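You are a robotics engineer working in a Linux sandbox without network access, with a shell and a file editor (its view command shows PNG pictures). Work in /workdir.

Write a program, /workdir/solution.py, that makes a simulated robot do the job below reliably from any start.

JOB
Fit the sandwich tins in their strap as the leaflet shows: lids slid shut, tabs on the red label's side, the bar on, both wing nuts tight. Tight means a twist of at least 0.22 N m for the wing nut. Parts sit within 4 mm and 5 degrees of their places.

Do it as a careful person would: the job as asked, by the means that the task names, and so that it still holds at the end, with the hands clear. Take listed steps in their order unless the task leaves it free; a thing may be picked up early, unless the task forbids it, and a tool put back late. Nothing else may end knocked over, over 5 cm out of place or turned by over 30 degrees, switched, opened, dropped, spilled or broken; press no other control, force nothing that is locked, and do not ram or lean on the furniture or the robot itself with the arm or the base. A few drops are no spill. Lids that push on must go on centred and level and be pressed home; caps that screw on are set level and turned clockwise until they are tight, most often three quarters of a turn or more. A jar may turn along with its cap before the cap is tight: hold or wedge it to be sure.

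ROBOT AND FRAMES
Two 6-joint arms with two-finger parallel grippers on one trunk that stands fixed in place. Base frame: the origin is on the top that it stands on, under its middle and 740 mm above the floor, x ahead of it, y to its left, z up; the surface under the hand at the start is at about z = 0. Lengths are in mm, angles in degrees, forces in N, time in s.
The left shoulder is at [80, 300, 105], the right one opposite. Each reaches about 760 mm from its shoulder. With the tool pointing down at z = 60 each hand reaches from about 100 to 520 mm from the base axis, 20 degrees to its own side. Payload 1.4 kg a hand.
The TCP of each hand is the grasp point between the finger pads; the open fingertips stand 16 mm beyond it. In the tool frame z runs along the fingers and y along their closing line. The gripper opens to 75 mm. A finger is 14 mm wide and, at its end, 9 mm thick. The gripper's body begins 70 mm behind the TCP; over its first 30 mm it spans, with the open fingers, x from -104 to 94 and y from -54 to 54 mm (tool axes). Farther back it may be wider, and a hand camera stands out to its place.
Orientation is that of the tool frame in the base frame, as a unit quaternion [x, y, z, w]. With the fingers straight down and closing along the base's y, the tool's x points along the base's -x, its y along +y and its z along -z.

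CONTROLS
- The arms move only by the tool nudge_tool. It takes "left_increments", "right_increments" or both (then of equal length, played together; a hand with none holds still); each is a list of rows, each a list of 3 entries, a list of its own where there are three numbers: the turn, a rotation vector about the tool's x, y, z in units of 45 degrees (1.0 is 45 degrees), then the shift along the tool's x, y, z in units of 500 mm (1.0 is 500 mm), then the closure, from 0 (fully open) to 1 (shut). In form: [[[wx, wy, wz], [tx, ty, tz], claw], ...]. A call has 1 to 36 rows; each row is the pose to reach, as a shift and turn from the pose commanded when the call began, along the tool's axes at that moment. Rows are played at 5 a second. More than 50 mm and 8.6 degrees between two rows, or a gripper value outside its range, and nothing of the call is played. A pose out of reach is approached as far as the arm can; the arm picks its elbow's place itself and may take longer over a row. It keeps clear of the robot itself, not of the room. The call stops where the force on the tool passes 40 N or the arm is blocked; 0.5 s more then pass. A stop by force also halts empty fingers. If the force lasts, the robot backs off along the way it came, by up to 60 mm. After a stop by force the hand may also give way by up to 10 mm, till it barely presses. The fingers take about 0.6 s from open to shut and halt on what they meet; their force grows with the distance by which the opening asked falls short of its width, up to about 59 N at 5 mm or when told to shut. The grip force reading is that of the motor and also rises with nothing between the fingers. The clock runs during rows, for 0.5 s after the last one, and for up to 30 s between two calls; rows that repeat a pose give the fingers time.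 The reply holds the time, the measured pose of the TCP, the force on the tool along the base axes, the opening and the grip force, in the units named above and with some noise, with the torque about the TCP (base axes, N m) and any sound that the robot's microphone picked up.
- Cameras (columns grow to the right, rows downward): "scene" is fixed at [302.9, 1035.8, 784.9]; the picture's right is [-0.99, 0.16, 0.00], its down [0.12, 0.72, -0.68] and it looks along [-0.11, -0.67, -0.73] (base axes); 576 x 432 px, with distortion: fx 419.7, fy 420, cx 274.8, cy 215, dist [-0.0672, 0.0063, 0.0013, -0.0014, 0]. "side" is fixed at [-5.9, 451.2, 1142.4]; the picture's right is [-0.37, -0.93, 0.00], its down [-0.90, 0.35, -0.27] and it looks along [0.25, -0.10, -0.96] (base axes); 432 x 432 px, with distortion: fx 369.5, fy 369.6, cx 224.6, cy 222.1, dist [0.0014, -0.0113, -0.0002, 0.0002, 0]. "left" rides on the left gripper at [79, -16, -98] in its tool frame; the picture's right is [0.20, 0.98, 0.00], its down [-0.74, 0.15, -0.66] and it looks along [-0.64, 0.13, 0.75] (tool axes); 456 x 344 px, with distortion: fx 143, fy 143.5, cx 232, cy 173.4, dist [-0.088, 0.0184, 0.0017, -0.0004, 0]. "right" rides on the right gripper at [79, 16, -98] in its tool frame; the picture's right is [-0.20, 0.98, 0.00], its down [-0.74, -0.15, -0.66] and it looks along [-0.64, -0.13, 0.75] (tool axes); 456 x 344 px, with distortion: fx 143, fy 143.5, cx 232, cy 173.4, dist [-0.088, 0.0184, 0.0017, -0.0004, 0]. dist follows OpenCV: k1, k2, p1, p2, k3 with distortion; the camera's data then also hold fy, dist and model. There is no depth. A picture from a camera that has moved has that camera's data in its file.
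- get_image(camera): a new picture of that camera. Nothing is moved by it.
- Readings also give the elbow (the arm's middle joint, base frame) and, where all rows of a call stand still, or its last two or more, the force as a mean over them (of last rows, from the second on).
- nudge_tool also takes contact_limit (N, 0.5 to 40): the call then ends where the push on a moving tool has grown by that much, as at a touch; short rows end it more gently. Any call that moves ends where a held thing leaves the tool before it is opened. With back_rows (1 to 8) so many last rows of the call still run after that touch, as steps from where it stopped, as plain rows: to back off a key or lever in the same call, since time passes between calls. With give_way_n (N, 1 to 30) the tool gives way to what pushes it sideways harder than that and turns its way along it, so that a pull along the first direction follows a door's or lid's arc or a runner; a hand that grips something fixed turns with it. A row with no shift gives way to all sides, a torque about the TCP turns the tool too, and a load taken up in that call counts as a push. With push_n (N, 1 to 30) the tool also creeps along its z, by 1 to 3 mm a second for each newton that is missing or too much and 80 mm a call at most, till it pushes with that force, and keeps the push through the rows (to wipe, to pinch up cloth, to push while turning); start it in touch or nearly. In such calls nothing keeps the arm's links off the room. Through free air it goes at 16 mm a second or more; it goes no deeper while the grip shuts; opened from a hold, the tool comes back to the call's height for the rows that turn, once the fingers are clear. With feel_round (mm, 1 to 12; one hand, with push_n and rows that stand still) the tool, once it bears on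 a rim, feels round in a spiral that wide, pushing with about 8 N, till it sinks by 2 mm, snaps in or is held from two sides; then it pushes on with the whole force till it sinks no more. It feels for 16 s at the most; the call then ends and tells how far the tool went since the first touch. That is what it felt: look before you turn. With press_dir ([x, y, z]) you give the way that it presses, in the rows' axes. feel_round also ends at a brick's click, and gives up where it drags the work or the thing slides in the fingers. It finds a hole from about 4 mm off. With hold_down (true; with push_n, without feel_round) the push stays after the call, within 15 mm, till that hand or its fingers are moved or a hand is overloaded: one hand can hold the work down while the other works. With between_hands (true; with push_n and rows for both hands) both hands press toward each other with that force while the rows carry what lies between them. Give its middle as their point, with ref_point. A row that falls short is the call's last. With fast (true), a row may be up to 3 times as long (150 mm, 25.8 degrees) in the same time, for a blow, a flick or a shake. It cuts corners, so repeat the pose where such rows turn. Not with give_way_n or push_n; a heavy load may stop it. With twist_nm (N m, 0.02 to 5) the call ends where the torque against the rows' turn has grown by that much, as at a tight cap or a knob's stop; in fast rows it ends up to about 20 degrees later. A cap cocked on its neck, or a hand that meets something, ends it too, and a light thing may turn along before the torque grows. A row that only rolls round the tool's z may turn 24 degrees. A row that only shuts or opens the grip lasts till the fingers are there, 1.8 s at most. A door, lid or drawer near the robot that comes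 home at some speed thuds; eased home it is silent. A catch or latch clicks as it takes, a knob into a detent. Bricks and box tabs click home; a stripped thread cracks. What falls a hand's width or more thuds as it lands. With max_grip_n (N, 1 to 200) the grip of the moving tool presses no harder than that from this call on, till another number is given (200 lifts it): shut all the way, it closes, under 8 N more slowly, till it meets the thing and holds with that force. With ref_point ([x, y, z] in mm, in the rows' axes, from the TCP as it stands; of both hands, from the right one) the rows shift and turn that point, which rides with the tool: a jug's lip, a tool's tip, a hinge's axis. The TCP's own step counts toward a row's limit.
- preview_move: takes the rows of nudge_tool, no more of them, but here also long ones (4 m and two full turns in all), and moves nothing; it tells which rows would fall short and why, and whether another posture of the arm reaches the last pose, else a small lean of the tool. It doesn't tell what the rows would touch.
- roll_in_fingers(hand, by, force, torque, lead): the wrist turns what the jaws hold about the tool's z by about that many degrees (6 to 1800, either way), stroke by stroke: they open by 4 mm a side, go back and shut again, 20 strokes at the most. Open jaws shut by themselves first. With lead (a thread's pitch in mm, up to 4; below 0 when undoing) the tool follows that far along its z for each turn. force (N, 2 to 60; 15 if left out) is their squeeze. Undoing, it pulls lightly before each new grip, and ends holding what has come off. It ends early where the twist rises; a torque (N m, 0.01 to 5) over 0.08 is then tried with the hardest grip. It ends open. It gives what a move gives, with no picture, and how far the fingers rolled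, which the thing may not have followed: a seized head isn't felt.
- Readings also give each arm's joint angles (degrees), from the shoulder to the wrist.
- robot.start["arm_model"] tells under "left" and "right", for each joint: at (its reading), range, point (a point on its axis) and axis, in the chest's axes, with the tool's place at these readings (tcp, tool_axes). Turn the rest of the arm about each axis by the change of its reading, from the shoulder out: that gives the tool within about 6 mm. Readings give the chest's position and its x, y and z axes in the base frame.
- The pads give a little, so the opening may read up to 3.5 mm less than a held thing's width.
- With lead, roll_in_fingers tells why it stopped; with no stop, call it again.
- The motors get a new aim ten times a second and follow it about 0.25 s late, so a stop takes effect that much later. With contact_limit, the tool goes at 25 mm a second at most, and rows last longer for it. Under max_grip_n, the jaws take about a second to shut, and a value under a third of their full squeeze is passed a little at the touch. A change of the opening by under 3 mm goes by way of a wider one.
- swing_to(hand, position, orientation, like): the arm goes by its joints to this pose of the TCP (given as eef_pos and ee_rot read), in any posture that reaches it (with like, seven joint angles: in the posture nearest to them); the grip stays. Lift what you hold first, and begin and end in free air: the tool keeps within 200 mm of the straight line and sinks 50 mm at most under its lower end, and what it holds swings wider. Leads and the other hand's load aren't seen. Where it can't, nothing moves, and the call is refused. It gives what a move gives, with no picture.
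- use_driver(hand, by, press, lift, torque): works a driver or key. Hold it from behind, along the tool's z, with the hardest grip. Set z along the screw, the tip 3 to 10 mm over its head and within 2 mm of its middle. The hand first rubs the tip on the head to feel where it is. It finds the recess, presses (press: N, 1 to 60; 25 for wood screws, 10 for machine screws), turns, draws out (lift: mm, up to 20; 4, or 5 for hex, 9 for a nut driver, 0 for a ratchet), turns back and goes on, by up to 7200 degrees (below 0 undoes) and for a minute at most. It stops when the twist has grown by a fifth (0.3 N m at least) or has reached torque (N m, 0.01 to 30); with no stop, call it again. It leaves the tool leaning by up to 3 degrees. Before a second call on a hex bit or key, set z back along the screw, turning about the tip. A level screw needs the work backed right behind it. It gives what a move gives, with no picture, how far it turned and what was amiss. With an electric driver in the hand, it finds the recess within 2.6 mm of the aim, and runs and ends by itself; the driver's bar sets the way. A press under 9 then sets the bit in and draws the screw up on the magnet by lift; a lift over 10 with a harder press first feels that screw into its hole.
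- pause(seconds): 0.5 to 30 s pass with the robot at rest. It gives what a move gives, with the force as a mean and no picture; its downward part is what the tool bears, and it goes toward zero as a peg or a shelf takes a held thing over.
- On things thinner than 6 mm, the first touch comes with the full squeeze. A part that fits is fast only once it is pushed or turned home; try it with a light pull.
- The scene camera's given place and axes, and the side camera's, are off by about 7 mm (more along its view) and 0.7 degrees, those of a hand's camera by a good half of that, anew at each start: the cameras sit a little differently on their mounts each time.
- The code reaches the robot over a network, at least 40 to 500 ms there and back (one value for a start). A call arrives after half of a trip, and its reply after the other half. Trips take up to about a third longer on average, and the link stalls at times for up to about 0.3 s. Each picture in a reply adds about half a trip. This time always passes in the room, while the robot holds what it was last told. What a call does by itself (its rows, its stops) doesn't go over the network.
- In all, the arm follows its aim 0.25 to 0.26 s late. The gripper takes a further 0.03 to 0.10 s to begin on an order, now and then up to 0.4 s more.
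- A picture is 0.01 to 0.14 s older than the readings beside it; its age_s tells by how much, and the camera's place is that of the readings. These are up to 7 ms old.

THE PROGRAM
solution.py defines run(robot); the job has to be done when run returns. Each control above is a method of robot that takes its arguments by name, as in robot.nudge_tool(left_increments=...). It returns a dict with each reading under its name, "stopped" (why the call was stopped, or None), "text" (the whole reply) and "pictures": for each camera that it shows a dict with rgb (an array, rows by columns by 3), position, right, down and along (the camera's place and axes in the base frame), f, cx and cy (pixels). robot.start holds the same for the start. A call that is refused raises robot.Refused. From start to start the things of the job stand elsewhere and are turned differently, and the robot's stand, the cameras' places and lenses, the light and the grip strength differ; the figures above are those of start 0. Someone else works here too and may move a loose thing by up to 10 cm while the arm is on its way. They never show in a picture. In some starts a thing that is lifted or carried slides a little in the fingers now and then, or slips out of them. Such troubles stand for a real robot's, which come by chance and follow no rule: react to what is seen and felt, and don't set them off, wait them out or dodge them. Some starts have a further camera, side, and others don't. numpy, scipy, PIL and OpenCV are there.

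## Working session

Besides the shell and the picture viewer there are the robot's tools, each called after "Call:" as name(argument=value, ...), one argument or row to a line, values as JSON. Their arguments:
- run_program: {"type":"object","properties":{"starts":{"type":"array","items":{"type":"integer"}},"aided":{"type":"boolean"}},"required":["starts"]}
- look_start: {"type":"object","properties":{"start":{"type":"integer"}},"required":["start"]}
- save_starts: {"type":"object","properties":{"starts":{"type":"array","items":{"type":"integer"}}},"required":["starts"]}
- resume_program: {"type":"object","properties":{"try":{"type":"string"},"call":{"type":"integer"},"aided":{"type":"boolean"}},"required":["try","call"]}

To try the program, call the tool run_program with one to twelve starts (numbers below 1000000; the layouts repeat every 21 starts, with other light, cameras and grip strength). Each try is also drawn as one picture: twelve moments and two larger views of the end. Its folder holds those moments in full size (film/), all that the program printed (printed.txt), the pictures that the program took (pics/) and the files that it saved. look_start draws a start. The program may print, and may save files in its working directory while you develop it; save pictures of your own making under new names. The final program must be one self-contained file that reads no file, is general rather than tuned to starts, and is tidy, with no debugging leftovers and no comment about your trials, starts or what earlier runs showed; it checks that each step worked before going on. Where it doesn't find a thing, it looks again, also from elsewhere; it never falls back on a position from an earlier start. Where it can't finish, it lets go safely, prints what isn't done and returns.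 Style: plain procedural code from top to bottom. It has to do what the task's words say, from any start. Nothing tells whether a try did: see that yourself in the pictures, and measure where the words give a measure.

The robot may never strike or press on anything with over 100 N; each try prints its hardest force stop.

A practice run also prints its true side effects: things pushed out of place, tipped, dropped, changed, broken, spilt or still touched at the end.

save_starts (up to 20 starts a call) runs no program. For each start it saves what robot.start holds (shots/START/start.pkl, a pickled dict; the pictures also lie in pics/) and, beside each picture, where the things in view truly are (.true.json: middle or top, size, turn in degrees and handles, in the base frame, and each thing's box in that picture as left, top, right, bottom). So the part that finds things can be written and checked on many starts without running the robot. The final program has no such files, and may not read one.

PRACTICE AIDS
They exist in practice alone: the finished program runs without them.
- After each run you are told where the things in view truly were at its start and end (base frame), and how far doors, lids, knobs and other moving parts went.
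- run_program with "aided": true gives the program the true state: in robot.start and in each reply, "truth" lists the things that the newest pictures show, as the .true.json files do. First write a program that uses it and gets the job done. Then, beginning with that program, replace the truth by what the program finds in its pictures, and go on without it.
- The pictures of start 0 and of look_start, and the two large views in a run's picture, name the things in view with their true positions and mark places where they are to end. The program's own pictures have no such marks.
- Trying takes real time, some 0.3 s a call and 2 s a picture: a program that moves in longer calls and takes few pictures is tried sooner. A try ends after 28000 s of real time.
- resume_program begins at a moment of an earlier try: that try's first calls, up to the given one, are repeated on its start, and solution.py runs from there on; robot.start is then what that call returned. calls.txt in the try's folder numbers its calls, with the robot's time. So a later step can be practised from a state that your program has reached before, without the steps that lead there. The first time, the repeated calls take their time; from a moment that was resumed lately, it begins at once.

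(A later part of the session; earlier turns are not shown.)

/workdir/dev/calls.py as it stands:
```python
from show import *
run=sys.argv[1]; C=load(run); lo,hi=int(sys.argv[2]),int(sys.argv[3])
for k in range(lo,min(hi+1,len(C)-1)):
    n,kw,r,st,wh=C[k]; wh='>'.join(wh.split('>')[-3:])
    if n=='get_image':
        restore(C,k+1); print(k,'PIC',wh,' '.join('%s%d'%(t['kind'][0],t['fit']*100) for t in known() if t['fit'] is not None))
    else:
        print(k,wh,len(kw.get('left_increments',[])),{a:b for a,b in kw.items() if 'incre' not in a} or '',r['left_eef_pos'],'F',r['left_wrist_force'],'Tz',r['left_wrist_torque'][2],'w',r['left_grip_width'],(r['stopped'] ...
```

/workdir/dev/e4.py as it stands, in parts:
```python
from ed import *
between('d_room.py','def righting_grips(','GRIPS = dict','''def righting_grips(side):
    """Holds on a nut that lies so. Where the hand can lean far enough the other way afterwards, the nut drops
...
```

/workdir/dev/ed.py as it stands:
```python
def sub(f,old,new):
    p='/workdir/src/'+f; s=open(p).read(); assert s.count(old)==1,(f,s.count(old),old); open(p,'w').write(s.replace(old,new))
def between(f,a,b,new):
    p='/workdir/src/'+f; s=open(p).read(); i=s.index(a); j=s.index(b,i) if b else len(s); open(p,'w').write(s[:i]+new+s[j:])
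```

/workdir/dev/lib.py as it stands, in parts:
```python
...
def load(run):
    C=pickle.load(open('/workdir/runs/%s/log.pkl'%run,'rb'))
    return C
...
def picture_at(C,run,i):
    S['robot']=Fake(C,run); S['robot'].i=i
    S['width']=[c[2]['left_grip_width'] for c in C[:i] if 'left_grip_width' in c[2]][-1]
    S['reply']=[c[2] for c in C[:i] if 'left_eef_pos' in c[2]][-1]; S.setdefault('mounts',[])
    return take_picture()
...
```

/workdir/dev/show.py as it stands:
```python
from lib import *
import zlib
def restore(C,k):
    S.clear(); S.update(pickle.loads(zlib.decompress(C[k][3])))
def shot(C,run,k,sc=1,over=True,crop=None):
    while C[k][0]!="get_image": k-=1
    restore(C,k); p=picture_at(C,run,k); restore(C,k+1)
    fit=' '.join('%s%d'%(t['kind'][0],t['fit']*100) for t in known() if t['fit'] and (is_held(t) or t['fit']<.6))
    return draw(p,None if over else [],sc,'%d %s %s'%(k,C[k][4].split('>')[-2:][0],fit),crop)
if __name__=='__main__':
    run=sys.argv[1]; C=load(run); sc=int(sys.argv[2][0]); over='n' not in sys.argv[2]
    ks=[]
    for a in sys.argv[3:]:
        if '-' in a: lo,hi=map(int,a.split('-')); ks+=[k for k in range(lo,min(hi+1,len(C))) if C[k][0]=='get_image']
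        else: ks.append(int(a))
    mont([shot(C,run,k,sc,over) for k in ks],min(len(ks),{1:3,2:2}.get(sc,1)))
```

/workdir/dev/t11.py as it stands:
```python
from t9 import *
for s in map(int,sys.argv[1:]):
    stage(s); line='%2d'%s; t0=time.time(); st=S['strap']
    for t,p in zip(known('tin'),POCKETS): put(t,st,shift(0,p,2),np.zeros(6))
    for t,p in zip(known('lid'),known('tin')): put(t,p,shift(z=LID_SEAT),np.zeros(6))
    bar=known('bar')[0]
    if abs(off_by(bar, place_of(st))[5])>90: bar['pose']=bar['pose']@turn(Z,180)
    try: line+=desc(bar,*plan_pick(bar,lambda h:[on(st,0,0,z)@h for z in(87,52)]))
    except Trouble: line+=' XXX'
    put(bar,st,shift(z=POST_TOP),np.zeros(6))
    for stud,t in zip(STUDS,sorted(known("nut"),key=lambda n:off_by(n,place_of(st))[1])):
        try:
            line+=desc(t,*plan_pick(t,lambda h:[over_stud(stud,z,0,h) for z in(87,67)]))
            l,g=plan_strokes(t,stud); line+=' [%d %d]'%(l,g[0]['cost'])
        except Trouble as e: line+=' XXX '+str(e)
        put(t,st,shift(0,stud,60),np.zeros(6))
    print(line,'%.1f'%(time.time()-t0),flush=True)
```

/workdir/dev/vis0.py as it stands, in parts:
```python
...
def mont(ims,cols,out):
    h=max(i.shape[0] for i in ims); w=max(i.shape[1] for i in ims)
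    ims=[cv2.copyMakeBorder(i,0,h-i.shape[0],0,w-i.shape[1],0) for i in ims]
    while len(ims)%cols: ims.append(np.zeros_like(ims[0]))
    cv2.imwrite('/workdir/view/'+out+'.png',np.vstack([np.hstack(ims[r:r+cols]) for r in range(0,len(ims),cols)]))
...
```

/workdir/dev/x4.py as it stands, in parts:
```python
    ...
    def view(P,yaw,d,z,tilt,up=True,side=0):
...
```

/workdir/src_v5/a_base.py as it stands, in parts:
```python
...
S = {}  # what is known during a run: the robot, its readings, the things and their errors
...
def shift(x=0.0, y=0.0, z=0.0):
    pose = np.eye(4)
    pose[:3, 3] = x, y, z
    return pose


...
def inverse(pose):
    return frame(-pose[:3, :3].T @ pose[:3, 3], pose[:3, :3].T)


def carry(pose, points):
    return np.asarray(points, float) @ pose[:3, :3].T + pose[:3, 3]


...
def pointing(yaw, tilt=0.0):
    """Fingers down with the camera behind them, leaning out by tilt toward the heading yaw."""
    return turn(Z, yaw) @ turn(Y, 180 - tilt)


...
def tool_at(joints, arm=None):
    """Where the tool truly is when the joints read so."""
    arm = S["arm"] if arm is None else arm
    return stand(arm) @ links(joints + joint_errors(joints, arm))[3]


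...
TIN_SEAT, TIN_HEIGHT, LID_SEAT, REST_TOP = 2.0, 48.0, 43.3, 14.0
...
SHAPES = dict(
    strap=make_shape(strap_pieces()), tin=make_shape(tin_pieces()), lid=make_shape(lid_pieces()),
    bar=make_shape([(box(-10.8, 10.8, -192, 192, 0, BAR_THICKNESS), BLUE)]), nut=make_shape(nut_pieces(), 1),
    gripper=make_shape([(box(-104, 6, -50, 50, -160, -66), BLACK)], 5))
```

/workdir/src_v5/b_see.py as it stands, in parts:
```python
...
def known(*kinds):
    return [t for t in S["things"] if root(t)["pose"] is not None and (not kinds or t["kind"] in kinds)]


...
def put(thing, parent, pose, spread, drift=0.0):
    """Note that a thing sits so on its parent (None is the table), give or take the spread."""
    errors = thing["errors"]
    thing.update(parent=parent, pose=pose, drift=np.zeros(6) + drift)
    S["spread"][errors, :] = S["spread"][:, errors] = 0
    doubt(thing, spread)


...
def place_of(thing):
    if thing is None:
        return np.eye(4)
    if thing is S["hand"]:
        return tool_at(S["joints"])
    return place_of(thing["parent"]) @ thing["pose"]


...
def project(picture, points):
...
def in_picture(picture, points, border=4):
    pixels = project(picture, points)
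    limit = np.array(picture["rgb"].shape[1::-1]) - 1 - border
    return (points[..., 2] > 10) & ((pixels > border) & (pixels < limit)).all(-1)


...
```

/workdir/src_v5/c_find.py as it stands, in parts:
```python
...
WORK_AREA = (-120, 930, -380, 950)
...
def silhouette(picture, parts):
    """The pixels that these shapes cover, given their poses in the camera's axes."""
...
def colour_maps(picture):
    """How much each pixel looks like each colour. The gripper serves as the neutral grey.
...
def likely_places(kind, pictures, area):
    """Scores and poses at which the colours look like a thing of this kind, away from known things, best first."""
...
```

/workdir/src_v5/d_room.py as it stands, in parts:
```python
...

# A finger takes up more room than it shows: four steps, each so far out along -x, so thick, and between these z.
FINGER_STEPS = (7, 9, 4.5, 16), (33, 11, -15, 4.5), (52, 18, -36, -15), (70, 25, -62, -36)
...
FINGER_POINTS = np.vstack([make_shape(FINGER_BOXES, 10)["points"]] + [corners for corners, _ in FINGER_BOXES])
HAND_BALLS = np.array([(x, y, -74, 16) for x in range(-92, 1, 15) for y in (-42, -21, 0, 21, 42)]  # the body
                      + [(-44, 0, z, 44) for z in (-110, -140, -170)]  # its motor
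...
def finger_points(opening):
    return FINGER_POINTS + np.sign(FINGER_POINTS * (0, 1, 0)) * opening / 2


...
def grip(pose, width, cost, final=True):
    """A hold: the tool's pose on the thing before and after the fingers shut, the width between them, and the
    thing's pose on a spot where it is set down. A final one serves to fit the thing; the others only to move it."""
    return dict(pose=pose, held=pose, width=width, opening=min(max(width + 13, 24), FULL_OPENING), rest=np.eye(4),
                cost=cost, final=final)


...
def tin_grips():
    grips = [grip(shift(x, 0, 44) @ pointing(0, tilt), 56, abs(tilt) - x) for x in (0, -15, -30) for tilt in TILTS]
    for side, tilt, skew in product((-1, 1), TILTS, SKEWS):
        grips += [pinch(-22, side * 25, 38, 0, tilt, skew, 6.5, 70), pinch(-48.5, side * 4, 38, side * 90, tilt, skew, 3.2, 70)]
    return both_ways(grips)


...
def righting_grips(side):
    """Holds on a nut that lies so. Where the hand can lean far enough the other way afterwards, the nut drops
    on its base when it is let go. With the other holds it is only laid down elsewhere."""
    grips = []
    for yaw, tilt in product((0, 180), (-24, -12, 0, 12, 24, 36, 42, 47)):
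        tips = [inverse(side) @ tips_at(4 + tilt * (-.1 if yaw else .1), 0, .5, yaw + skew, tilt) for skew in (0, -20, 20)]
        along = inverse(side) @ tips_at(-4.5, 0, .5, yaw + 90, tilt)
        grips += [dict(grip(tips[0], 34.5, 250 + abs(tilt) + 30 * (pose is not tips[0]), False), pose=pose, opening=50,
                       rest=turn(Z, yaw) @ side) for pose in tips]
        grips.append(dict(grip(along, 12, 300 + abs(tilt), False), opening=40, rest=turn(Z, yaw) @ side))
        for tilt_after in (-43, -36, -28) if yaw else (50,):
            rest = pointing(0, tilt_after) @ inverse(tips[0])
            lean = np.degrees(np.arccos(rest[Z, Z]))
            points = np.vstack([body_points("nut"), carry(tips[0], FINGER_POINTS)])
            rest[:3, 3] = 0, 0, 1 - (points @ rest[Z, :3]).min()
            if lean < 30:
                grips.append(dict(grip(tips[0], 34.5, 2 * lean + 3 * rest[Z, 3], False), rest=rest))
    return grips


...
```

```bash
cd /workdir/dev; export OMP_NUM_THREADS=1; cp o1.txt o1_old.txt; cp o2.txt o2_old.txt; python - <<'E'
from ed import *
between('d_room.py','# A finger takes up more room','HAND_BALLS =','''# The undersides of a finger, which widens in steps, and of its rack: how far they reach along -x and y, and their z.
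FINGER_STEPS = ((7, 0, 9, 16), (33, 0, 11.5, 6.5), (53, 0, 20, -11.5), (81, 0, 26.5, -31.5), (98, 0, 28, -45.5),
                (83, -36, -9, -47))
FINGER_POINTS = np.array([(x, y, z) for out, y0, y1, z in FINGER_STEPS for x in np.linspace(-out, 7, 2 + out // 9)
                          for y in np.linspace(y0, y1, 2 + int(y1 - y0) // 10)])
''')
sub('d_room.py','    return FINGER_POINTS + np.sign(FINGER_POINTS * (0, 1, 0)) * opening / 2','    return np.vstack([(FINGER_POINTS + (0, opening / 2, 0)) * (1, side, 1) for side in (-1, 1)])')
sub('d_room.py','carry(tips[0], FINGER_POINTS)','carry(tips[0], finger_points(34.5))')
E
python -c "
from lib import *
print(len(FINGER_POINTS))"; (timeout 550 python t9.py $(seq 0 20) > o1.txt 2>&1 &) ; timeout 550 python t11.py $(seq 0 20) > o2.txt 2>&1; sleep 20; paste -d'\n' o1_old.txt o1.txt; paste -d'|' o2_old.txt o2.txt
```

```text
183
 0 t295:0 t392:0 t414:0 t527:20 l357:0 l460:10 l481:15 l574:40>440 7.6
 0 t295:25 t392:0 t414:0 t527:30 l357:0 l460:10 l481:15 l574:40>440 9.1
 1 t322:0 t383:0 t451:0 t468:10 l333:0 l436:0 l472:0 l542:30>440 8.9
 1 t322:25 t383:0 t451:0 t468:25 l333:0 l436:0 l472:0 l542:30>440 8.9
 2 t311:0 t365:0 t419:0 t530:20 l346:0 l423:0 l436:0 l574:30>439 9.0
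 2 t311:25 t365:0 t419:0 t530:30 l346:0 l423:0 l436:0 l574:55 8.1
 3 t326:0 t382:0 t475:10 t516:10 l346:0 l439:10 l449:0 l533:40 0.5
 3 t326:25 t382:0 t475:10 t516:30 l346:0 l439:10 l449:0 l533:45 6.7
 4 t320:0 t398:0 t418:10 t457:0 l349:0 l444:0 l451:0 l530:35 0.5
 4 t320:25 t398:0 t418:10 t457:25 l349:0 l444:0 l451:0 l530:45 9.0
 5 t293:0 t360:0 t397:0 t540:30 l362:0 l456:0 l492:0 l582:40>440 8.4
 5 t293:25 t360:0 t397:0 t540:30 l362:0 l456:0 l492:0 l582:40>440 9.1
 6 t332:0 t403:0 t439:0 t497:20 l327:0 l436:0 l449:0 l553:55>440 9.1
 6 t332:25 t403:0 t439:0 t497:25 l327:0 l436:0 l449:0 l553:55>440 9.4
 7 t324:0 t369:0 t454:20 t525:30 l337:0 l412:0 l433:0 l488:25 0.6
 7 t324:25 t369:0 t454:30 t525:30 l337:0 l412:0 l433:0 l488:25 1.0
 8 t306:0 t407:0 t412:0 t539:30 l343:0 l468:0 l525:35 l545:40 17.6
 8 t306:25 t407:0 t412:0 t539:30 l343:0 l468:0 l525:35 l545:55 13.5
 9 t304:0 t411:0 t433:0 t527:20 l314:0 l383:0 l447:0 l536:40 1.1
 9 t304:25 t411:0 t433:0 t527:30 l314:0 l383:0 l447:0 l536:45 6.1
10 t290:0 t364:0 t410:0 t531:50 l324:0 l439:0 l461:0 l544:40 17.3
10 t290:25 t364:0 t410:0 t531:55 l324:0 l439:0 l461:0 l544:55 12.2
11 t463:0 t574:50 t605:58 t721:128>440 l256:0 l362:25 l393:0 l543:40 26.0

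12 t285:0 t370:0 t415:0 t542:30 l339:0 l433:0 l435:0 l598:40>440 8.3

13 t525:90>440 t529:10 t667:88 t668:120>440 l280:0 l352:10 l442:10 l515:40 19.1

14 t265:0 t388:0 t391:0 t523:20 l336:0 l429:0 l487:15 l582:74>440 7.8

15 t509:20 t618:110>440 t631:65 t728:138>440 l302:0 l347:15>349 l464:10 l494:40 21.7

16 t271:0 t379:0 t421:0 t563:30 l341:0 l419:0 l435:0 l530:20>440 8.0

17 t307:0 t384:0 t412:0 t575:50 l333:0 l464:0 l502:30>440 l585:40 13.8

18 t277:0 t406:0 t412:0 t539:30 l353:0 l451:0 l513:20>440 l565:40 13.6

19 t285:0 t367:0 t406:0 t476:10 l345:0 l460:0 l507:20>440 l593:40>440 17.6

20 t310:0 t401:0 t438:10 t488:10 l332:0 l432:0 l452:0 l550:40>440 6.3

 0 b373:0 n168:0 [90 0] n153:20>250 [90 0] 7.7| 0 b373:0 n168:10 [90 0] n153:20>250 [90 0] 8.5
 1 b380:0 n143:0 [90 0] n121:35>250 [90 0] 9.0| 1 b380:0 n143:0 [90 0] n121:35>250 [90 0] 8.7
 2 b381:0 n222:20 [90 0] 0.2| 2 b381:0 n222:20 [90 0] 0.2
 3 b372:0 n183:20 [90 0] n174:0 [90 0] 0.3| 3 b372:0 n183:20 [90 0] n174:0 [90 0] 0.3
 4 b374:0 n186:0 [90 0] n151:10 [90 0] 0.3| 4 b374:0 n186:0 [90 0] n151:10 [90 0] 0.3
 5 b372:0 n195:0 [90 0] n113:60>250 [90 0] 10.0| 5 b372:0 n195:0 [90 0] n113:60>250 [90 0] 9.3
 6 b381:0 n153:0 [90 0] n165:0 [90 0] 0.2| 6 b381:0 n153:0 [90 0] n165:0 [90 0] 0.3
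 7 b368:0 n206:20>250 [90 0] n166:0 [90 0] 8.4| 7 b368:0 n206:30>250 [90 0] n166:20>250 [90 0] 17.4
 8 b390:0 n261:0 [90 0] n157:0 [90 0] 0.2| 8 b390:0 n261:0 [90 0] n157:0 [90 0] 0.3
 9 b385:0 n238:0 [90 0] n146:20>250 [90 0] 8.0| 9 b385:0 n238:0 [90 0] n146:20>250 [90 0] 8.3
10 b362:0 n160:0 [90 0] n130:0 [90 0] 0.3|10 b362:0 n160:0 [90 0] n130:10 [90 0] 0.3
11 b476:0 n147:20>249 [90 0] n359:20 [45 20] 8.4|11 b476:0 n147:20>249 [90 0] n359:20 [45 20] 8.5
12 b366:0 n216:0 [90 0] n130:0 [90 0] 0.2|12 b366:0 n216:0 [90 0] n130:0 [90 0] 0.3
13 b456:0 n187:0 [90 0] n443:20 [45 10] 0.3|13 b456:0 n187:0 [90 0] n443:20 [45 10] 0.4
14 b368:0 n120:0 [90 0] n148:20>250 [90 0] 14.6|14 b368:0 n120:0 [90 0] n148:20>250 [90 0] 8.1
15 b482:0 n205:0 [90 0] n279:20 [45 30] 0.9|15 b482:0 n205:0 [90 0] n279:20 [45 30] 0.5
16 b380:0 n212:0 [90 0] n182:0 [90 0] 0.5|16 b380:0 n212:0 [90 0] n182:10 [90 0] 0.3
17 b365:0 n165:10 [90 0] n216:0 [90 0] 0.6|17 b365:0 n165:10 [90 0] n216:0 [90 0] 0.3
18 b381:0 n126:0 [90 0] n162:0 [90 0] 0.5|18 b381:0 n126:0 [90 0] n162:10 [90 0] 0.3
19 b345:0 n125:0 [90 0] n190:0 [90 0] 0.5|19 b345:0 n125:10 [90 0] n190:0 [90 0] 0.3
20 b343:0 n209:10 [90 0] n133:20 [90 0] 0.7|20 b343:0 n209:10 [90 0] n133:20 [90 0] 0.4
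```

```bash
cd /workdir/dev; export OMP_NUM_THREADS=1; python - <<'E'
from ed import *
sub('d_room.py','grip(shift(x, 0, 44) @ pointing(0, tilt), 56','grip(shift(x, 0, TIN_HEIGHT) @ pointing(0, tilt), 56')
E
(timeout 550 python t9.py $(seq 0 10) > o1.txt 2>&1 &) ; timeout 550 python t9.py $(seq 11 20) > o3.txt 2>&1; sleep 5; cat o1.txt o3.txt
```

```text
 0 t295:0 t392:0 t414:0 t527:20 l357:0 l460:10 l481:15 l574:40>440 11.2
 1 t322:0 t383:0 t451:10 t468:10 l333:0 l436:0 l472:0 l542:30>440 11.3
 2 t311:0 t365:0 t419:0 t530:20 l346:0 l423:0 l436:0 l574:55 11.3
 3 t326:0 t382:0 t475:10 t516:10 l346:0 l439:10 l449:0 l533:45 8.9
 4 t320:0 t398:0 t418:10 t457:0 l349:0 l444:0 l451:0 l530:45 12.1
 5 t293:0 t360:0 t397:0 t540:30 l362:0 l456:0 l492:0 l582:40>440 11.5
 6 t332:0 t403:0 t439:0 t497:10 l327:0 l436:0 l449:0 l553:55>440 11.9
 7 t324:0 t369:0 t454:30 t525:30 l337:0 l412:0 l433:0 l488:25 1.1
 8 t306:0 t407:0 t412:0 t539:30 l343:0 l468:0 l525:35 l545:55 19.3
 9 t304:0 t411:0 t433:0 t527:20 l314:0 l383:0 l447:0 l536:45 8.4
10 t290:0 t364:0 t410:0 t531:60 l324:0 l439:0 l461:0 l544:55 16.5
11 t463:25 t574:50 t605:58 t721:128>440 l256:0 l362:25 l393:0 l543:45 44.4
12 t285:25 t370:0 t415:0 t542:30 l339:0 l433:0 l435:0 l598:40>440 10.9
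13 t525:90>440 t529:10 t667:88 t668:120>440 l280:0 l352:10 l442:10 l515:45 94.0
14 t265:25 t388:0 t391:0 t523:30 l336:0 l429:0 l487:15 l582:74>440 9.3
15 t509:30 t618:110>440 t631:65 t728:148>440 l302:0 l347:15>349 l464:10 l494:45 29.5
16 t271:25 t379:0 t421:0 t563:30 l341:0 l419:0 l435:0 l530:20>440 7.2
17 t307:25 t384:0 t412:0 t575:50 l333:0 l464:0 l502:30>440 l585:55 18.6
18 t277:25 t406:0 t412:0 t539:30 l353:0 l451:0 l513:30>440 l565:55 12.7
19 t285:25 t367:0 t406:0 t476:25 l345:0 l460:0 l507:20>440 l593:40>440 16.8
20 t310:25 t401:0 t438:10 t488:25 l332:0 l432:0 l452:0 l550:55 4.8
11 t463:0 t574:50 t605:58 t721:128>440 l256:0 l362:25 l393:0 l543:45 52.3
12 t285:0 t370:0 t415:0 t542:30 l339:0 l433:0 l435:0 l598:40>440 12.0
13 t525:90>440 t529:10 t667:88 t668:120>440 l280:0 l352:10 l442:10 l515:45 53.8
14 t265:0 t388:0 t391:0 t523:20 l336:0 l429:0 l487:15 l582:74>440 9.5
15 t509:20 t618:110>440 t631:58 t728:148>440 l302:0 l347:15>349 l464:10 l494:45 29.6
16 t271:0 t379:0 t421:0 t563:30 l341:0 l419:0 l435:0 l530:20>440 7.1
17 t307:0 t384:0 t412:0 t575:50 l333:0 l464:0 l502:30>440 l585:55 20.1
18 t277:0 t406:0 t412:0 t539:30 l353:0 l451:0 l513:30>440 l565:55 13.4
19 t285:0 t367:0 t406:0 t476:10 l345:0 l460:0 l507:20>440 l593:40>440 17.1
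20 t310:0 t401:0 t438:10 t488:10 l332:0 l432:0 l452:0 l550:55 5.1
```

```bash
cd /workdir/dev; export OMP_NUM_THREADS=1; python calls.py 038_start153 0 60 | grep PIC | cut -c1-80 | head -30; python show.py 038_start153 1 4-30
```

```text
4 PIC calibrate_camera 
6 PIC calibrate_camera 
8 PIC search_table>pictures_from 
10 PIC search_table>pictures_from 
12 PIC search_table>pictures_from 
14 PIC search_table>pictures_from 
16 PIC search_table>pictures_from 
18 PIC search_table>pictures_from 
20 PIC search_table>pictures_from 
22 PIC search_table>pictures_from 
24 PIC search_table>pictures_from 
26 PIC search_table>pictures_from s80 t73 t76 t81 t74 b82 n70 n72
28 PIC search_table>pictures_from s80 t73 t76 t81 t74 b82 n70 n72
30 PIC search_table>pictures_from s80 t73 t76 t81 t74 b82 n70 n72
32 PIC search_table>pictures_from s80 t73 t76 t81 t74 b82 n70 n72
34 PIC search_table>pictures_from s80 t73 t76 t81 t74 b82 n70 n72
36 PIC search_table>pictures_from s80 t73 t76 t81 t74 b82 n70 n72
38 PIC search_table>pictures_from s80 t73 t76 t81 t74 b82 n70 n72
40 PIC search_table>pictures_from s80 t73 t76 t81 t74 b82 n70 n72
42 PIC search_table>pictures_from s80 t73 t76 t81 t74 b82 n70 n72
44 PIC search_table>pictures_from s80 t73 t76 t81 t74 b82 n70 n72
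46 PIC search_table>pictures_from s80 t73 t76 t81 t74 b82 n70 n72
```

View /workdir/view/a.png

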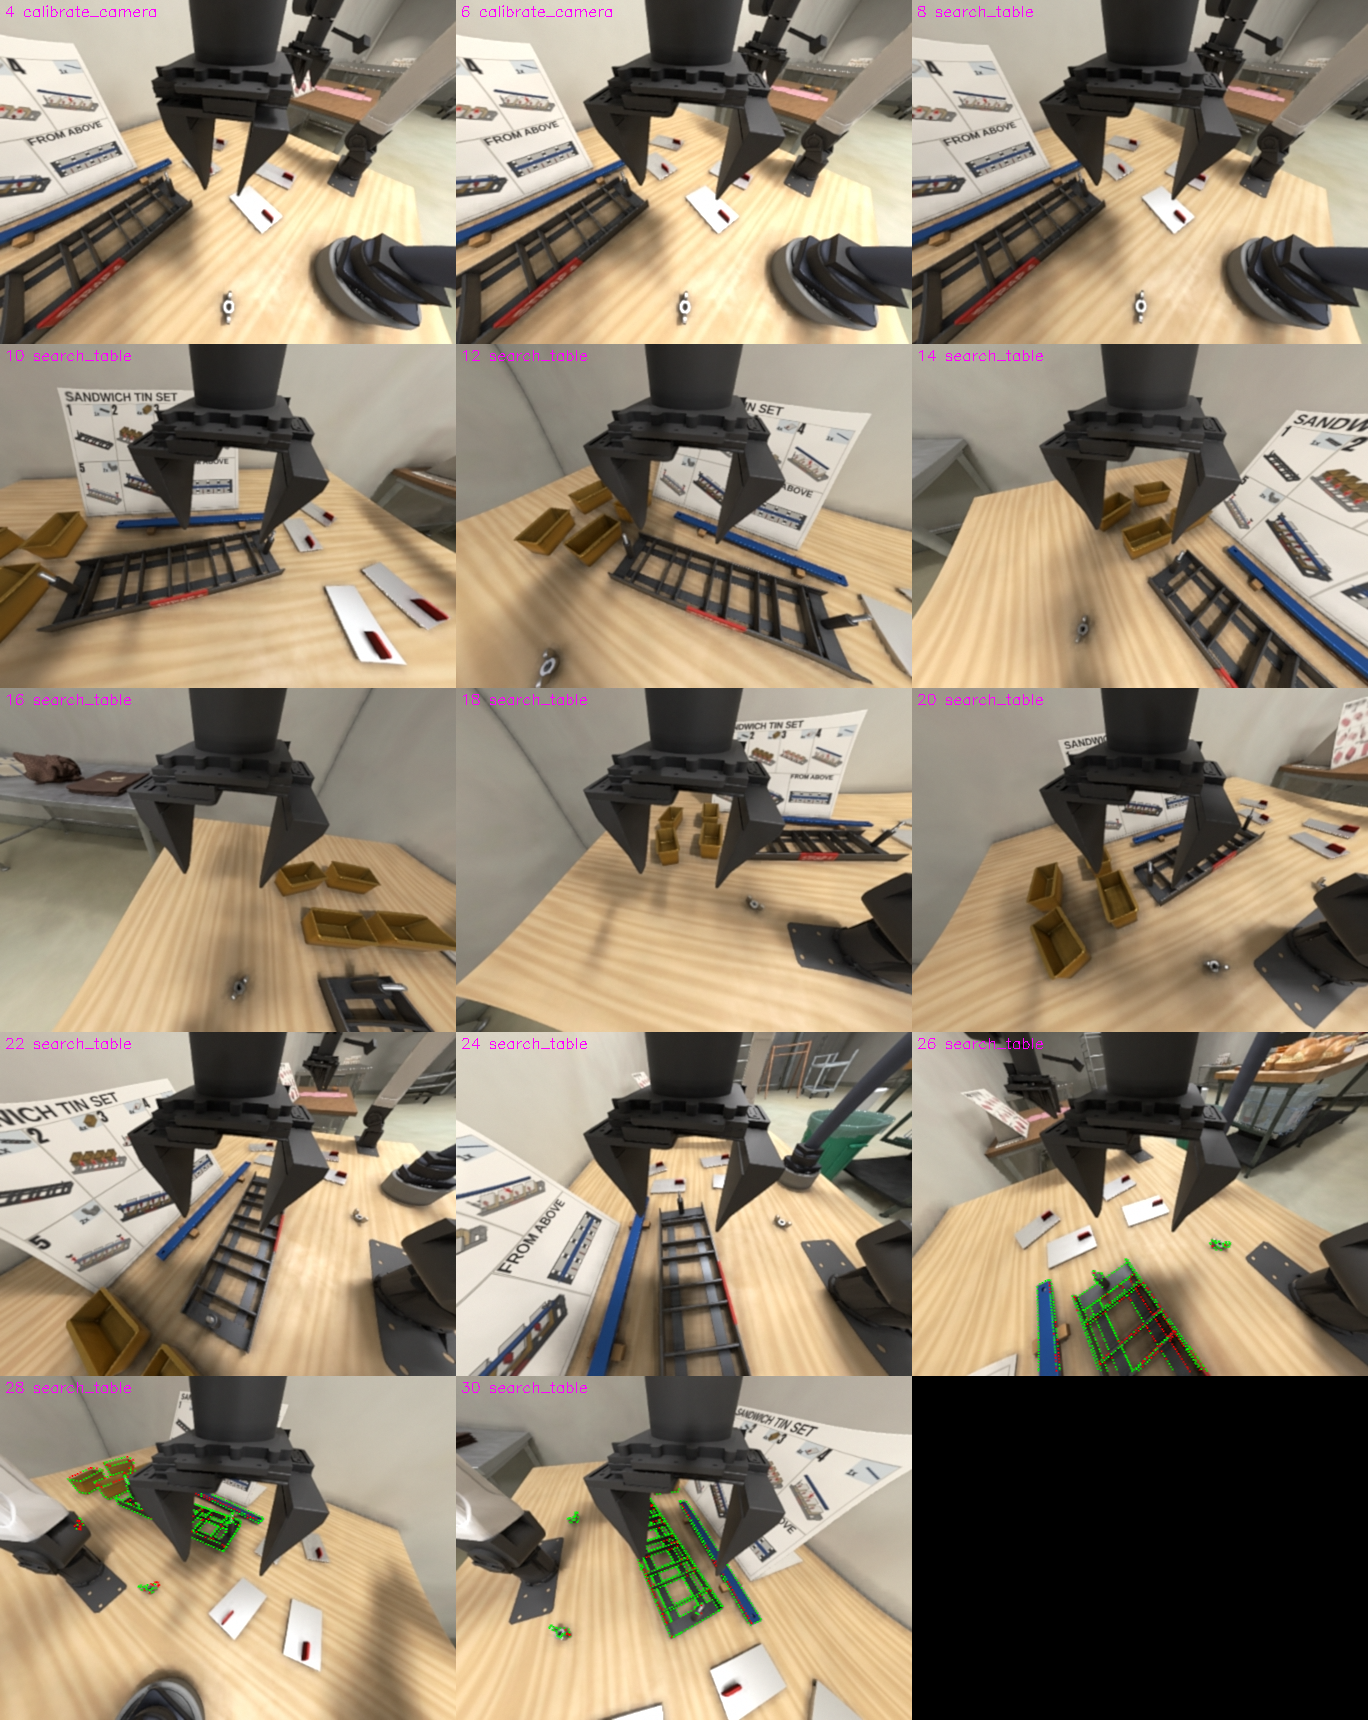

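```bash
cd /workdir/dev; export OMP_NUM_THREADS=1; cat > t45.py <<'E'
# warmth (u-v) of wood and of lids, per run
from show import *
import json
for run in sys.argv[1:]:
    C=load(run); ks=[k for k,c in enumerate(C) if c[0]=='get_image' and 'search_table' in c[4]][:10]
    if len(ks)<10 or ks[-1]+2>=len(C): continue
    restore(C,ks[-1]+1); st=pickle.dumps({k:v for k,v in S.items() if k not in('robot','reply')})
    if not known('lid'):
        for t,(x,y) in zip([t for t in S['things'] if t['kind']=='lid'],eval(os.environ['LIDS'])): put(t,None,shift(x,y,0),np.zeros(6))
    W,L,N,F=[],[],[],[]
    for k in ks:
        p=picture_at(C,run,k); view=inverse(S['camera']['pose'])
        hand=silhouette(p,[(p['fingers'],view),(SHAPES['gripper'],view)]); view=view@inverse(tool_at(p['joints']))
        r,g,b=cv2.split(np.log(cv2.GaussianBlur(np.float32(p['rgb']),(0,0),.6)+8)); w=r-b; w0=np.median(w[hand>0]); w=w-w0
        free=cv2.dilate(hand,np.ones((9,9)))==0
        def sample(pts):
            q=carry(view,pts); ok=in_picture(p,q)&(np.linalg.norm(q,axis=1)<520); px=np.int32(project(p,q[ok])+.5); px=px[free[px[:,1],px[:,0]]]
            px=px[p['rgb'][px[:,1],px[:,0],0]<240]
            return w[px[:,1],px[:,0]]
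        s=sample(carry(place_of(S['strap']),np.mgrid[-200:-70:5,-400:400:8,:1].reshape(3,-1).T))
        if len(s)>100: W.append(np.percentile(s,[20,50])); F.append(w0)
        for t in known('lid'):
            s=sample(carry(place_of(t),np.mgrid[-12:20:3,-14:15:3,7:8].reshape(3,-1).T))
            if len(s)>30: L.append(np.median(s))
    W=np.array(W); print(run,'hand %.2f'%np.median(F),'wood p20 %.2f med %.2f [%.2f %.2f]'%(np.median(W[:,0]),np.median(W[:,1]),W[:,1].min(),W[:,1].max()),'lid',np.percentile(L,[10,50,90]).round(2),'ratio %.2f'%(np.median(L)/np.median(W[:,1])),flush=True)
E
python - <<'E'
import json
T=json.load(open(__import__('glob').glob('/workdir/shots/6/pics/*scene.true.json')[0])); T=T if isinstance(T,list) else T['things']
open('/tmp/l.txt','w').write(str([t['centre'][:2] for t in T if 'lid' in t['name']]))
E
LIDS="$(cat /tmp/l.txt)" python t45.py $(cd ../runs; ls -d 038_* 024_* 022_* 017_* 015_* 037_*) 2>&1 | tail -52
```

```text
Traceback (most recent call last):
  File "/workdir/dev/t45.py", line 5, in <module>
    C=load(run); ks=[k for k,c in enumerate(C) if c[0]=='get_image' and 'search_table' in c[4]][:10]
  File "/workdir/dev/lib.py", line 5, in load
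    C=pickle.load(open('/workdir/runs/%s/log.pkl'%run,'rb'))
                  ~~~~^^^^^^^^^^^^^^^^^^^^^^^^^^^^^^^^^^^^^
FileNotFoundError: [Errno 2] No such file or directory: '/workdir/runs/015_start21/log.pkl'
```

```bash
cd /workdir/dev; export OMP_NUM_THREADS=1; LIDS="$(cat /tmp/l.txt)" python t45.py $(cd ../runs; ls 038_*/log.pkl 024_*/log.pkl 022_*/log.pkl 017_*/log.pkl 015_*/log.pkl 037_*/log.pkl 042*/log.pkl 044*/log.pkl | xargs -n1 dirname) 2>&1 | tail -52
```

```text
Traceback (most recent call last):
  File "/workdir/dev/t45.py", line 12, in <module>
    p=picture_at(C,run,k); view=inverse(S['camera']['pose'])
  File "/workdir/dev/lib.py", line 19, in picture_at
    return take_picture()
  File "/workdir/src/b_see.py", line 130, in take_picture
    picture = dict(S["robot"].get_image(camera="left")["pictures"]["left"])
                   ~~~~~~~~~~~~~~~~~~~~^^^^^^^^^^^^^^^
  File "/workdir/dev/lib.py", line 14, in get_image
    r=s.C[s.i][2]; return dict(r,pictures={camera:dict(r['pictures'][camera],rgb=rgb(s.C,s.run,s.i,camera))})
                                                                                 ~~~^^^^^^^^^^^^^^^^^^^^^^
  File "/workdir/dev/lib.py", line 10, in rgb
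    return cv2.imread(fs[len(fs)-len(idx)+idx.index(i)])[...,::-1].copy()
                      ~~^^^^^^^^^^^^^^^^^^^^^^^^^^^^^^^
IndexError: list index out of rangels: cannot access '015_*/log.pkl': No such file or directory
```

```bash
cd /workdir/dev; export OMP_NUM_THREADS=1; for r in $(cd ../runs; ls 038_*/log.pkl 024_*/log.pkl 022_*/log.pkl 017_*/log.pkl 037_*/log.pkl 042*/log.pkl 044*/log.pkl | xargs -n1 dirname); do echo $r; done > /tmp/runs.txt; sed -i 's/^for run in sys.argv\[1:\]:/def one(run):/; s/or ks\[-1\]+2>=len(C): continue/or ks[-1]+2>=len(C): return/' t45.py; cat >> t45.py <<'E'
for run in sys.argv[1:]:
    try: one(run)
    except Exception as e: print(run,'ERR',repr(e)[:40])
E
LIDS="$(cat /tmp/l.txt)" python t45.py $(cat /tmp/runs.txt) 2>&1 | tail -52; ls ../runs/017_start21/pics | wc -l; ls ../runs/038_start145/pics | wc -l
```

```text
017_start21 ERR IndexError('list index out of range')
017_start26 ERR IndexError('list index out of range')
017_start44 ERR IndexError('list index out of range')
017_start46 ERR IndexError('list index out of range')
017_start49 ERR IndexError('list index out of range')
017_start51 ERR IndexError('list index out of range')
022_start115 hand 0.01 wood p20 0.25 med 0.28 [0.25 0.34] lid [-0.09 -0.06 -0.03] ratio -0.20
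022_start117 hand -0.00 wood p20 0.25 med 0.30 [0.23 0.35] lid [-0.09 -0.07 -0.02] ratio -0.22
022_start119 hand -0.01 wood p20 0.25 med 0.28 [0.23 0.34] lid [-0.09 -0.06 -0.03] ratio -0.22
022_start121 hand 0.03 wood p20 0.25 med 0.29 [0.24 0.34] lid [-0.1  -0.08 -0.05] ratio -0.29
022_start122 hand -0.02 wood p20 0.26 med 0.29 [0.24 0.35] lid [-0.07 -0.05 -0.03] ratio -0.19
022_start123 hand 0.08 wood p20 0.25 med 0.29 [0.24 0.35] lid [-0.11 -0.08 -0.03] ratio -0.29
022_start124 hand 0.07 wood p20 0.25 med 0.28 [0.24 0.34] lid [-0.12 -0.09 -0.04] ratio -0.32
022_start125 hand 0.14 wood p20 0.25 med 0.28 [0.23 0.33] lid [-0.11 -0.08 -0.04] ratio -0.28
024_start126 hand -0.06 wood p20 0.27 med 0.30 [0.26 0.33] lid [-0.09 -0.07 -0.03] ratio -0.24
024_start127 hand 0.10 wood p20 0.25 med 0.29 [0.25 0.34] lid [-0.1  -0.06 -0.03] ratio -0.22
024_start128 hand 0.04 wood p20 0.25 med 0.29 [0.23 0.34] lid [-0.1  -0.08 -0.04] ratio -0.27
024_start129 hand 0.02 wood p20 0.26 med 0.30 [0.27 0.35] lid [-0.1  -0.07 -0.04] ratio -0.25
024_start130 hand 0.01 wood p20 0.25 med 0.29 [0.22 0.34] lid [-0.11 -0.09 -0.04] ratio -0.30
024_start131 hand -0.02 wood p20 0.26 med 0.29 [0.25 0.34] lid [-0.08 -0.05 -0.03] ratio -0.18
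024_start132 hand 0.06 wood p20 0.25 med 0.29 [0.24 0.33] lid [-0.1  -0.07 -0.03] ratio -0.24
024_start133 hand 0.11 wood p20 0.25 med 0.29 [0.22 0.34] lid [-0.11 -0.08 -0.06] ratio -0.27
024_start135 hand 0.06 wood p20 0.25 med 0.29 [0.24 0.34] lid [-0.1  -0.07 -0.05] ratio -0.25
024_start137 hand -0.00 wood p20 0.29 med 0.32 [0.24 0.35] lid [-0.08 -0.06 -0.02] ratio -0.20
024_start139 hand 0.01 wood p20 0.29 med 0.32 [0.17 0.34] lid [-0.06 -0.04 -0.02] ratio -0.13
024_start141 hand 0.06 wood p20 0.26 med 0.31 [0.22 0.32] lid [-0.06 -0.05 -0.02] ratio -0.15
037_start10 hand 0.03 wood p20 0.24 med 0.28 [0.23 0.35] lid [-0.08 -0.05 -0.04] ratio -0.19
037_start2 hand -0.00 wood p20 0.24 med 0.28 [0.25 0.35] lid [-0.09 -0.07 -0.03] ratio -0.25
037_start5 hand -0.08 wood p20 0.26 med 0.29 [0.25 0.34] lid [-0.08 -0.06 -0.04] ratio -0.21
037_start8 hand 0.02 wood p20 0.25 med 0.29 [0.25 0.35] lid [-0.11 -0.07 -0.04] ratio -0.26
038_start142 hand 0.11 wood p20 0.25 med 0.30 [0.25 0.34] lid [-0.1  -0.08 -0.04] ratio -0.27
038_start143 hand -0.10 wood p20 0.27 med 0.30 [0.27 0.35] lid [-0.06 -0.03  0.02] ratio -0.09
038_start144 hand -0.01 wood p20 0.26 med 0.30 [0.25 0.36] lid [-0.1  -0.07 -0.02] ratio -0.23
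038_start145 hand 0.03 wood p20 0.26 med 0.30 [0.25 0.34] lid [-0.11 -0.08 -0.02] ratio -0.27
038_start146 hand -0.05 wood p20 0.24 med 0.27 [0.24 0.34] lid [-0.08 -0.06 -0.04] ratio -0.23
038_start147 hand -0.05 wood p20 0.27 med 0.30 [0.26 0.34] lid [-0.07 -0.06 -0.02] ratio -0.20
038_start148 hand -0.01 wood p20 0.26 med 0.30 [0.25 0.34] lid [-0.09 -0.07 -0.03] ratio -0.25
038_start149 hand 0.04 wood p20 0.25 med 0.29 [0.24 0.34] lid [-0.1  -0.08 -0.04] ratio -0.29
038_start150 hand 0.03 wood p20 0.25 med 0.29 [0.24 0.35] lid [-0.1  -0.08 -0.04] ratio -0.26
038_start151 hand 0.15 wood p20 0.26 med 0.30 [0.24 0.35] lid [-0.11 -0.08 -0.03] ratio -0.28
038_start152 hand -0.02 wood p20 0.25 med 0.29 [0.25 0.34] lid [-0.07 -0.05 -0.02] ratio -0.18
038_start153 hand 0.11 wood p20 0.26 med 0.29 [0.26 0.34] lid [-0.09 -0.06 -0.03] ratio -0.19
042_start18 hand -0.03 wood p20 0.24 med 0.28 [0.24 0.36] lid [-0.09 -0.05 -0.03] ratio -0.18
042_start8 hand 0.02 wood p20 0.25 med 0.29 [0.25 0.35] lid [-0.1  -0.07 -0.04] ratio -0.25
044_start9 hand -0.06 wood p20 0.25 med 0.29 [0.24 0.34] lid [-0.08 -0.05 -0.03] ratio -0.17
0
380ls: cannot access '../runs/017_start21/pics': No such file or directory
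```

```bash
cd /workdir/dev; export OMP_NUM_THREADS=1; cat > t46.py <<'E'
from show import *
import lib
lib.say=lambda *a,**k:None
def one(run,n=10):
    C=load(run); ks=[k for k,c in enumerate(C) if c[0]=='get_image' and 'search_table' in c[4]][:10]
    restore(C,ks[-1]+1); pics=[picture_at(C,run,k) for k in ks]; out=run
    for kind in sys.argv[1].split(','):
        ts=[t for t in S['things'] if t['kind']==kind]; was=[t['pose'] for t in ts]
        for t in ts: t['pose']=None
        lib.LEAST_SCORE=.02
        pl=likely_places(kind,pics,WORK_AREA)[:len(ts)+2]
        out+=' %s '%kind+' '.join('%.2f%s'%(s,'' if any(w is not None and np.linalg.norm((w-p)[:2,3])<25 for w in was) else '?') for s,p in pl)
        for t,w in zip(ts,was): t['pose']=w
    print(out,flush=True); return pics
if __name__=='__main__':
  for run in sys.argv[2:]:
    try: one(run)
    except Exception as e: print(run,'ERR',repr(e)[:60])
E
python t46.py lid,tin,nut,bar,leaflet $(grep "038\|024" /tmp/runs.txt)
```

```text
024_start126 lid 0.81 0.81 0.79 0.78 0.27? 0.22? tin 0.92 0.89 0.88 0.87 0.25? 0.25? nut 0.84 0.81 0.63? 0.55? bar 0.96 0.42? 0.42? leaflet 0.79 0.43? 0.35?
024_start127 lid 0.79 0.79 0.78 0.78 0.26? 0.22? tin 0.93 0.92 0.89 0.86 0.26? 0.25? nut 0.83 0.80 0.49? 0.47? bar 0.96 0.42? 0.42? leaflet 0.75 0.44 0.42?
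024_start128 lid 0.81 0.77 0.76 0.64 0.20? 0.20? tin 0.90 0.90 0.89 0.82 0.28? 0.25? nut 0.92 0.74 0.51? 0.48? bar 0.95 0.42? 0.41? leaflet 0.93 0.57 0.45?
024_start129 lid 0.74 0.72 0.72 0.71 0.21? 0.21? tin 0.92 0.92 0.88 0.86 0.26? 0.25? nut 0.92 0.79 0.53? 0.48? bar 0.94 0.41? 0.41? leaflet 0.67 0.52? 0.37?
024_start130 lid 0.83 0.80 0.80 0.80 0.24? 0.22? tin 0.90 0.89 0.88 0.77 0.35? 0.34? nut 0.86 0.84 0.52? 0.49? bar 0.98 0.42? 0.42? leaflet 0.82 0.53 0.47?
024_start131 lid 0.78 0.76 0.72 0.70 0.24? 0.22? tin 0.91 0.89 0.88 0.87 0.25? 0.25? nut 0.88 0.69 0.61? 0.56? bar 0.93 0.41? 0.28? leaflet 0.89 0.56 0.45?
024_start132 lid 0.69 0.66 0.64 0.63 0.20? 0.17? tin 0.89 0.88 0.87 0.86 0.36? 0.26? nut 0.87 0.79 0.63? 0.54? bar 0.94 0.41? 0.41? leaflet 0.56 0.43? 0.38?
024_start133 lid 0.86 0.82 0.78 0.78 0.23? 0.20? tin 0.94 0.91 0.89 0.87 0.26? 0.25? nut 0.80 0.77 0.50? 0.49? bar 0.97 0.42? 0.41? leaflet 0.94 0.50 0.46?
024_start135 lid 0.74 0.73 0.72 0.72 0.19? 0.19? tin 0.93 0.90 0.81 0.80 0.34? 0.26? nut 0.88 0.78 0.61? 0.56? bar 0.94 0.42? 0.41? leaflet 0.69 0.46? 0.45?
024_start137 lid 0.82 0.70 0.68 0.66 0.23? 0.22? tin 0.87 0.85 0.73 0.73 0.39? 0.30? nut 0.87 0.72 0.62? 0.60? bar 0.92 0.40? 0.40? leaflet 0.82 0.63? 0.40?
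024_start139 lid 0.86 0.83 0.80 0.79 0.23? 0.22? tin 0.93 0.93 0.89 0.87 0.31? 0.26? nut 0.82 0.71? 0.66 0.66? bar 0.94 0.42? 0.41? leaflet 0.95 0.63 0.41?
024_start141 lid 0.74 0.57 0.51 0.32 0.22? 0.18? tin 0.88 0.78 0.78 0.76 0.30? 0.25? nut 0.80 0.79 0.67? 0.66? bar 0.91 0.39? 0.24? leaflet 0.92 0.56 0.38?
038_start142 lid 0.77 0.75 0.72 0.70 0.22? 0.22? tin 0.89 0.89 0.87 0.83 0.30? 0.25? nut 0.91 0.80 0.52? 0.47? bar 0.96 0.42? 0.42? leaflet 0.93 0.57 0.46?
038_start143 lid 0.67 0.65 0.62 0.47 0.18? 0.18? tin 0.90 0.89 0.87 0.87 0.24? 0.23? nut 0.86 0.85 0.52? 0.48? bar 0.95 0.41? 0.41? leaflet 0.82 0.41 0.39?
038_start144 lid 0.80 0.71 0.69 0.68 0.20? 0.18? tin 0.92 0.85 0.84 0.83 0.44? 0.24? nut 0.80 0.75 0.53? 0.49? bar 0.97 0.42? 0.42? leaflet 0.79 0.44? 0.36?
038_start145 lid 0.81 0.78 0.78 0.74 0.24? 0.22? tin 0.92 0.86 0.86 0.84 0.31? 0.23? nut 0.80 0.77 0.50? 0.50? bar 0.95 0.42? 0.42? leaflet 0.92 0.58 0.47?
038_start146 lid 0.73 0.68 0.65 0.63 0.19? 0.19? tin 0.93 0.92 0.87 0.84 0.28? 0.26? nut 0.89 0.82 0.74? 0.59? bar 0.96 0.42? 0.28? leaflet 0.44 0.37? 0.29?
038_start147 lid 0.73 0.73 0.72 0.70 0.26? 0.18? tin 0.92 0.89 0.89 0.87 0.25? 0.25? nut 0.86 0.79 0.57? 0.52? bar 0.95 0.42? 0.41? leaflet 0.81 0.45? 0.37?
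038_start148 lid 0.76 0.73 0.70 0.70 0.19? 0.18? tin 0.92 0.91 0.91 0.89 0.26? 0.25? nut 0.88 0.87 0.54? 0.49? bar 0.96 0.41? 0.41? leaflet 0.81 0.50 0.43?
038_start149 lid 0.84 0.81 0.80 0.68 0.22? 0.20? tin 0.90 0.89 0.87 0.81 0.28? 0.25? nut 0.89 0.77 0.48? 0.47? bar 0.95 0.42? 0.42? leaflet 0.89 0.58 0.44?
038_start150 lid 0.69 0.64 0.64 0.61 0.20? 0.20? tin 0.92 0.92 0.88 0.86 0.25? 0.25? nut 0.89 0.80 0.51? 0.49? bar 0.94 0.41? 0.41? leaflet 0.61 0.53? 0.38?
038_start151 lid 0.81 0.79 0.77 0.77 0.22? 0.20? tin 0.90 0.90 0.89 0.77 0.35? 0.27? nut 0.84 0.81 0.58? 0.51? bar 0.97 0.42? 0.42? leaflet 0.84 0.47? 0.45?
038_start152 lid 0.78 0.75 0.68 0.67 0.22? 0.21? tin 0.90 0.90 0.89 0.87 0.25? 0.25? nut 0.87 0.65 0.64? 0.51? bar 0.93 0.42? 0.28? leaflet 0.85 0.56 0.44?
038_start153 lid 0.17? 0.15? 0.13? 0.13? 0.12? 0.11? tin 0.90 0.89 0.87 0.86 0.38? 0.25? nut 0.87 0.80 0.74? 0.57? bar 0.94 0.41? 0.41? leaflet 0.35 0.35? 0.29?
```

```bash
cd /workdir/dev; export OMP_NUM_THREADS=1; cat > t47.py <<'E'
from t46 import *
run=sys.argv[2]; pics=one(run); ims=[]
for i in map(int,sys.argv[3:]):
    p=pics[i]; m=colour_maps(p)
    ims+=[p['rgb'][...,::-1].copy(),np.uint8(255*np.dstack([m['blue'],m['wood']*.7,m['red']])*(.4+.6*m['free'][...,None])),np.uint8(255*np.dstack([m['light'],m['plain'],m['brass']]))]
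mont(ims,3)
E
python t47.py lid 038_start153 0 1 9
```

```text
038_start153 lid 0.17? 0.15? 0.13? 0.13? 0.12? 0.11?
```

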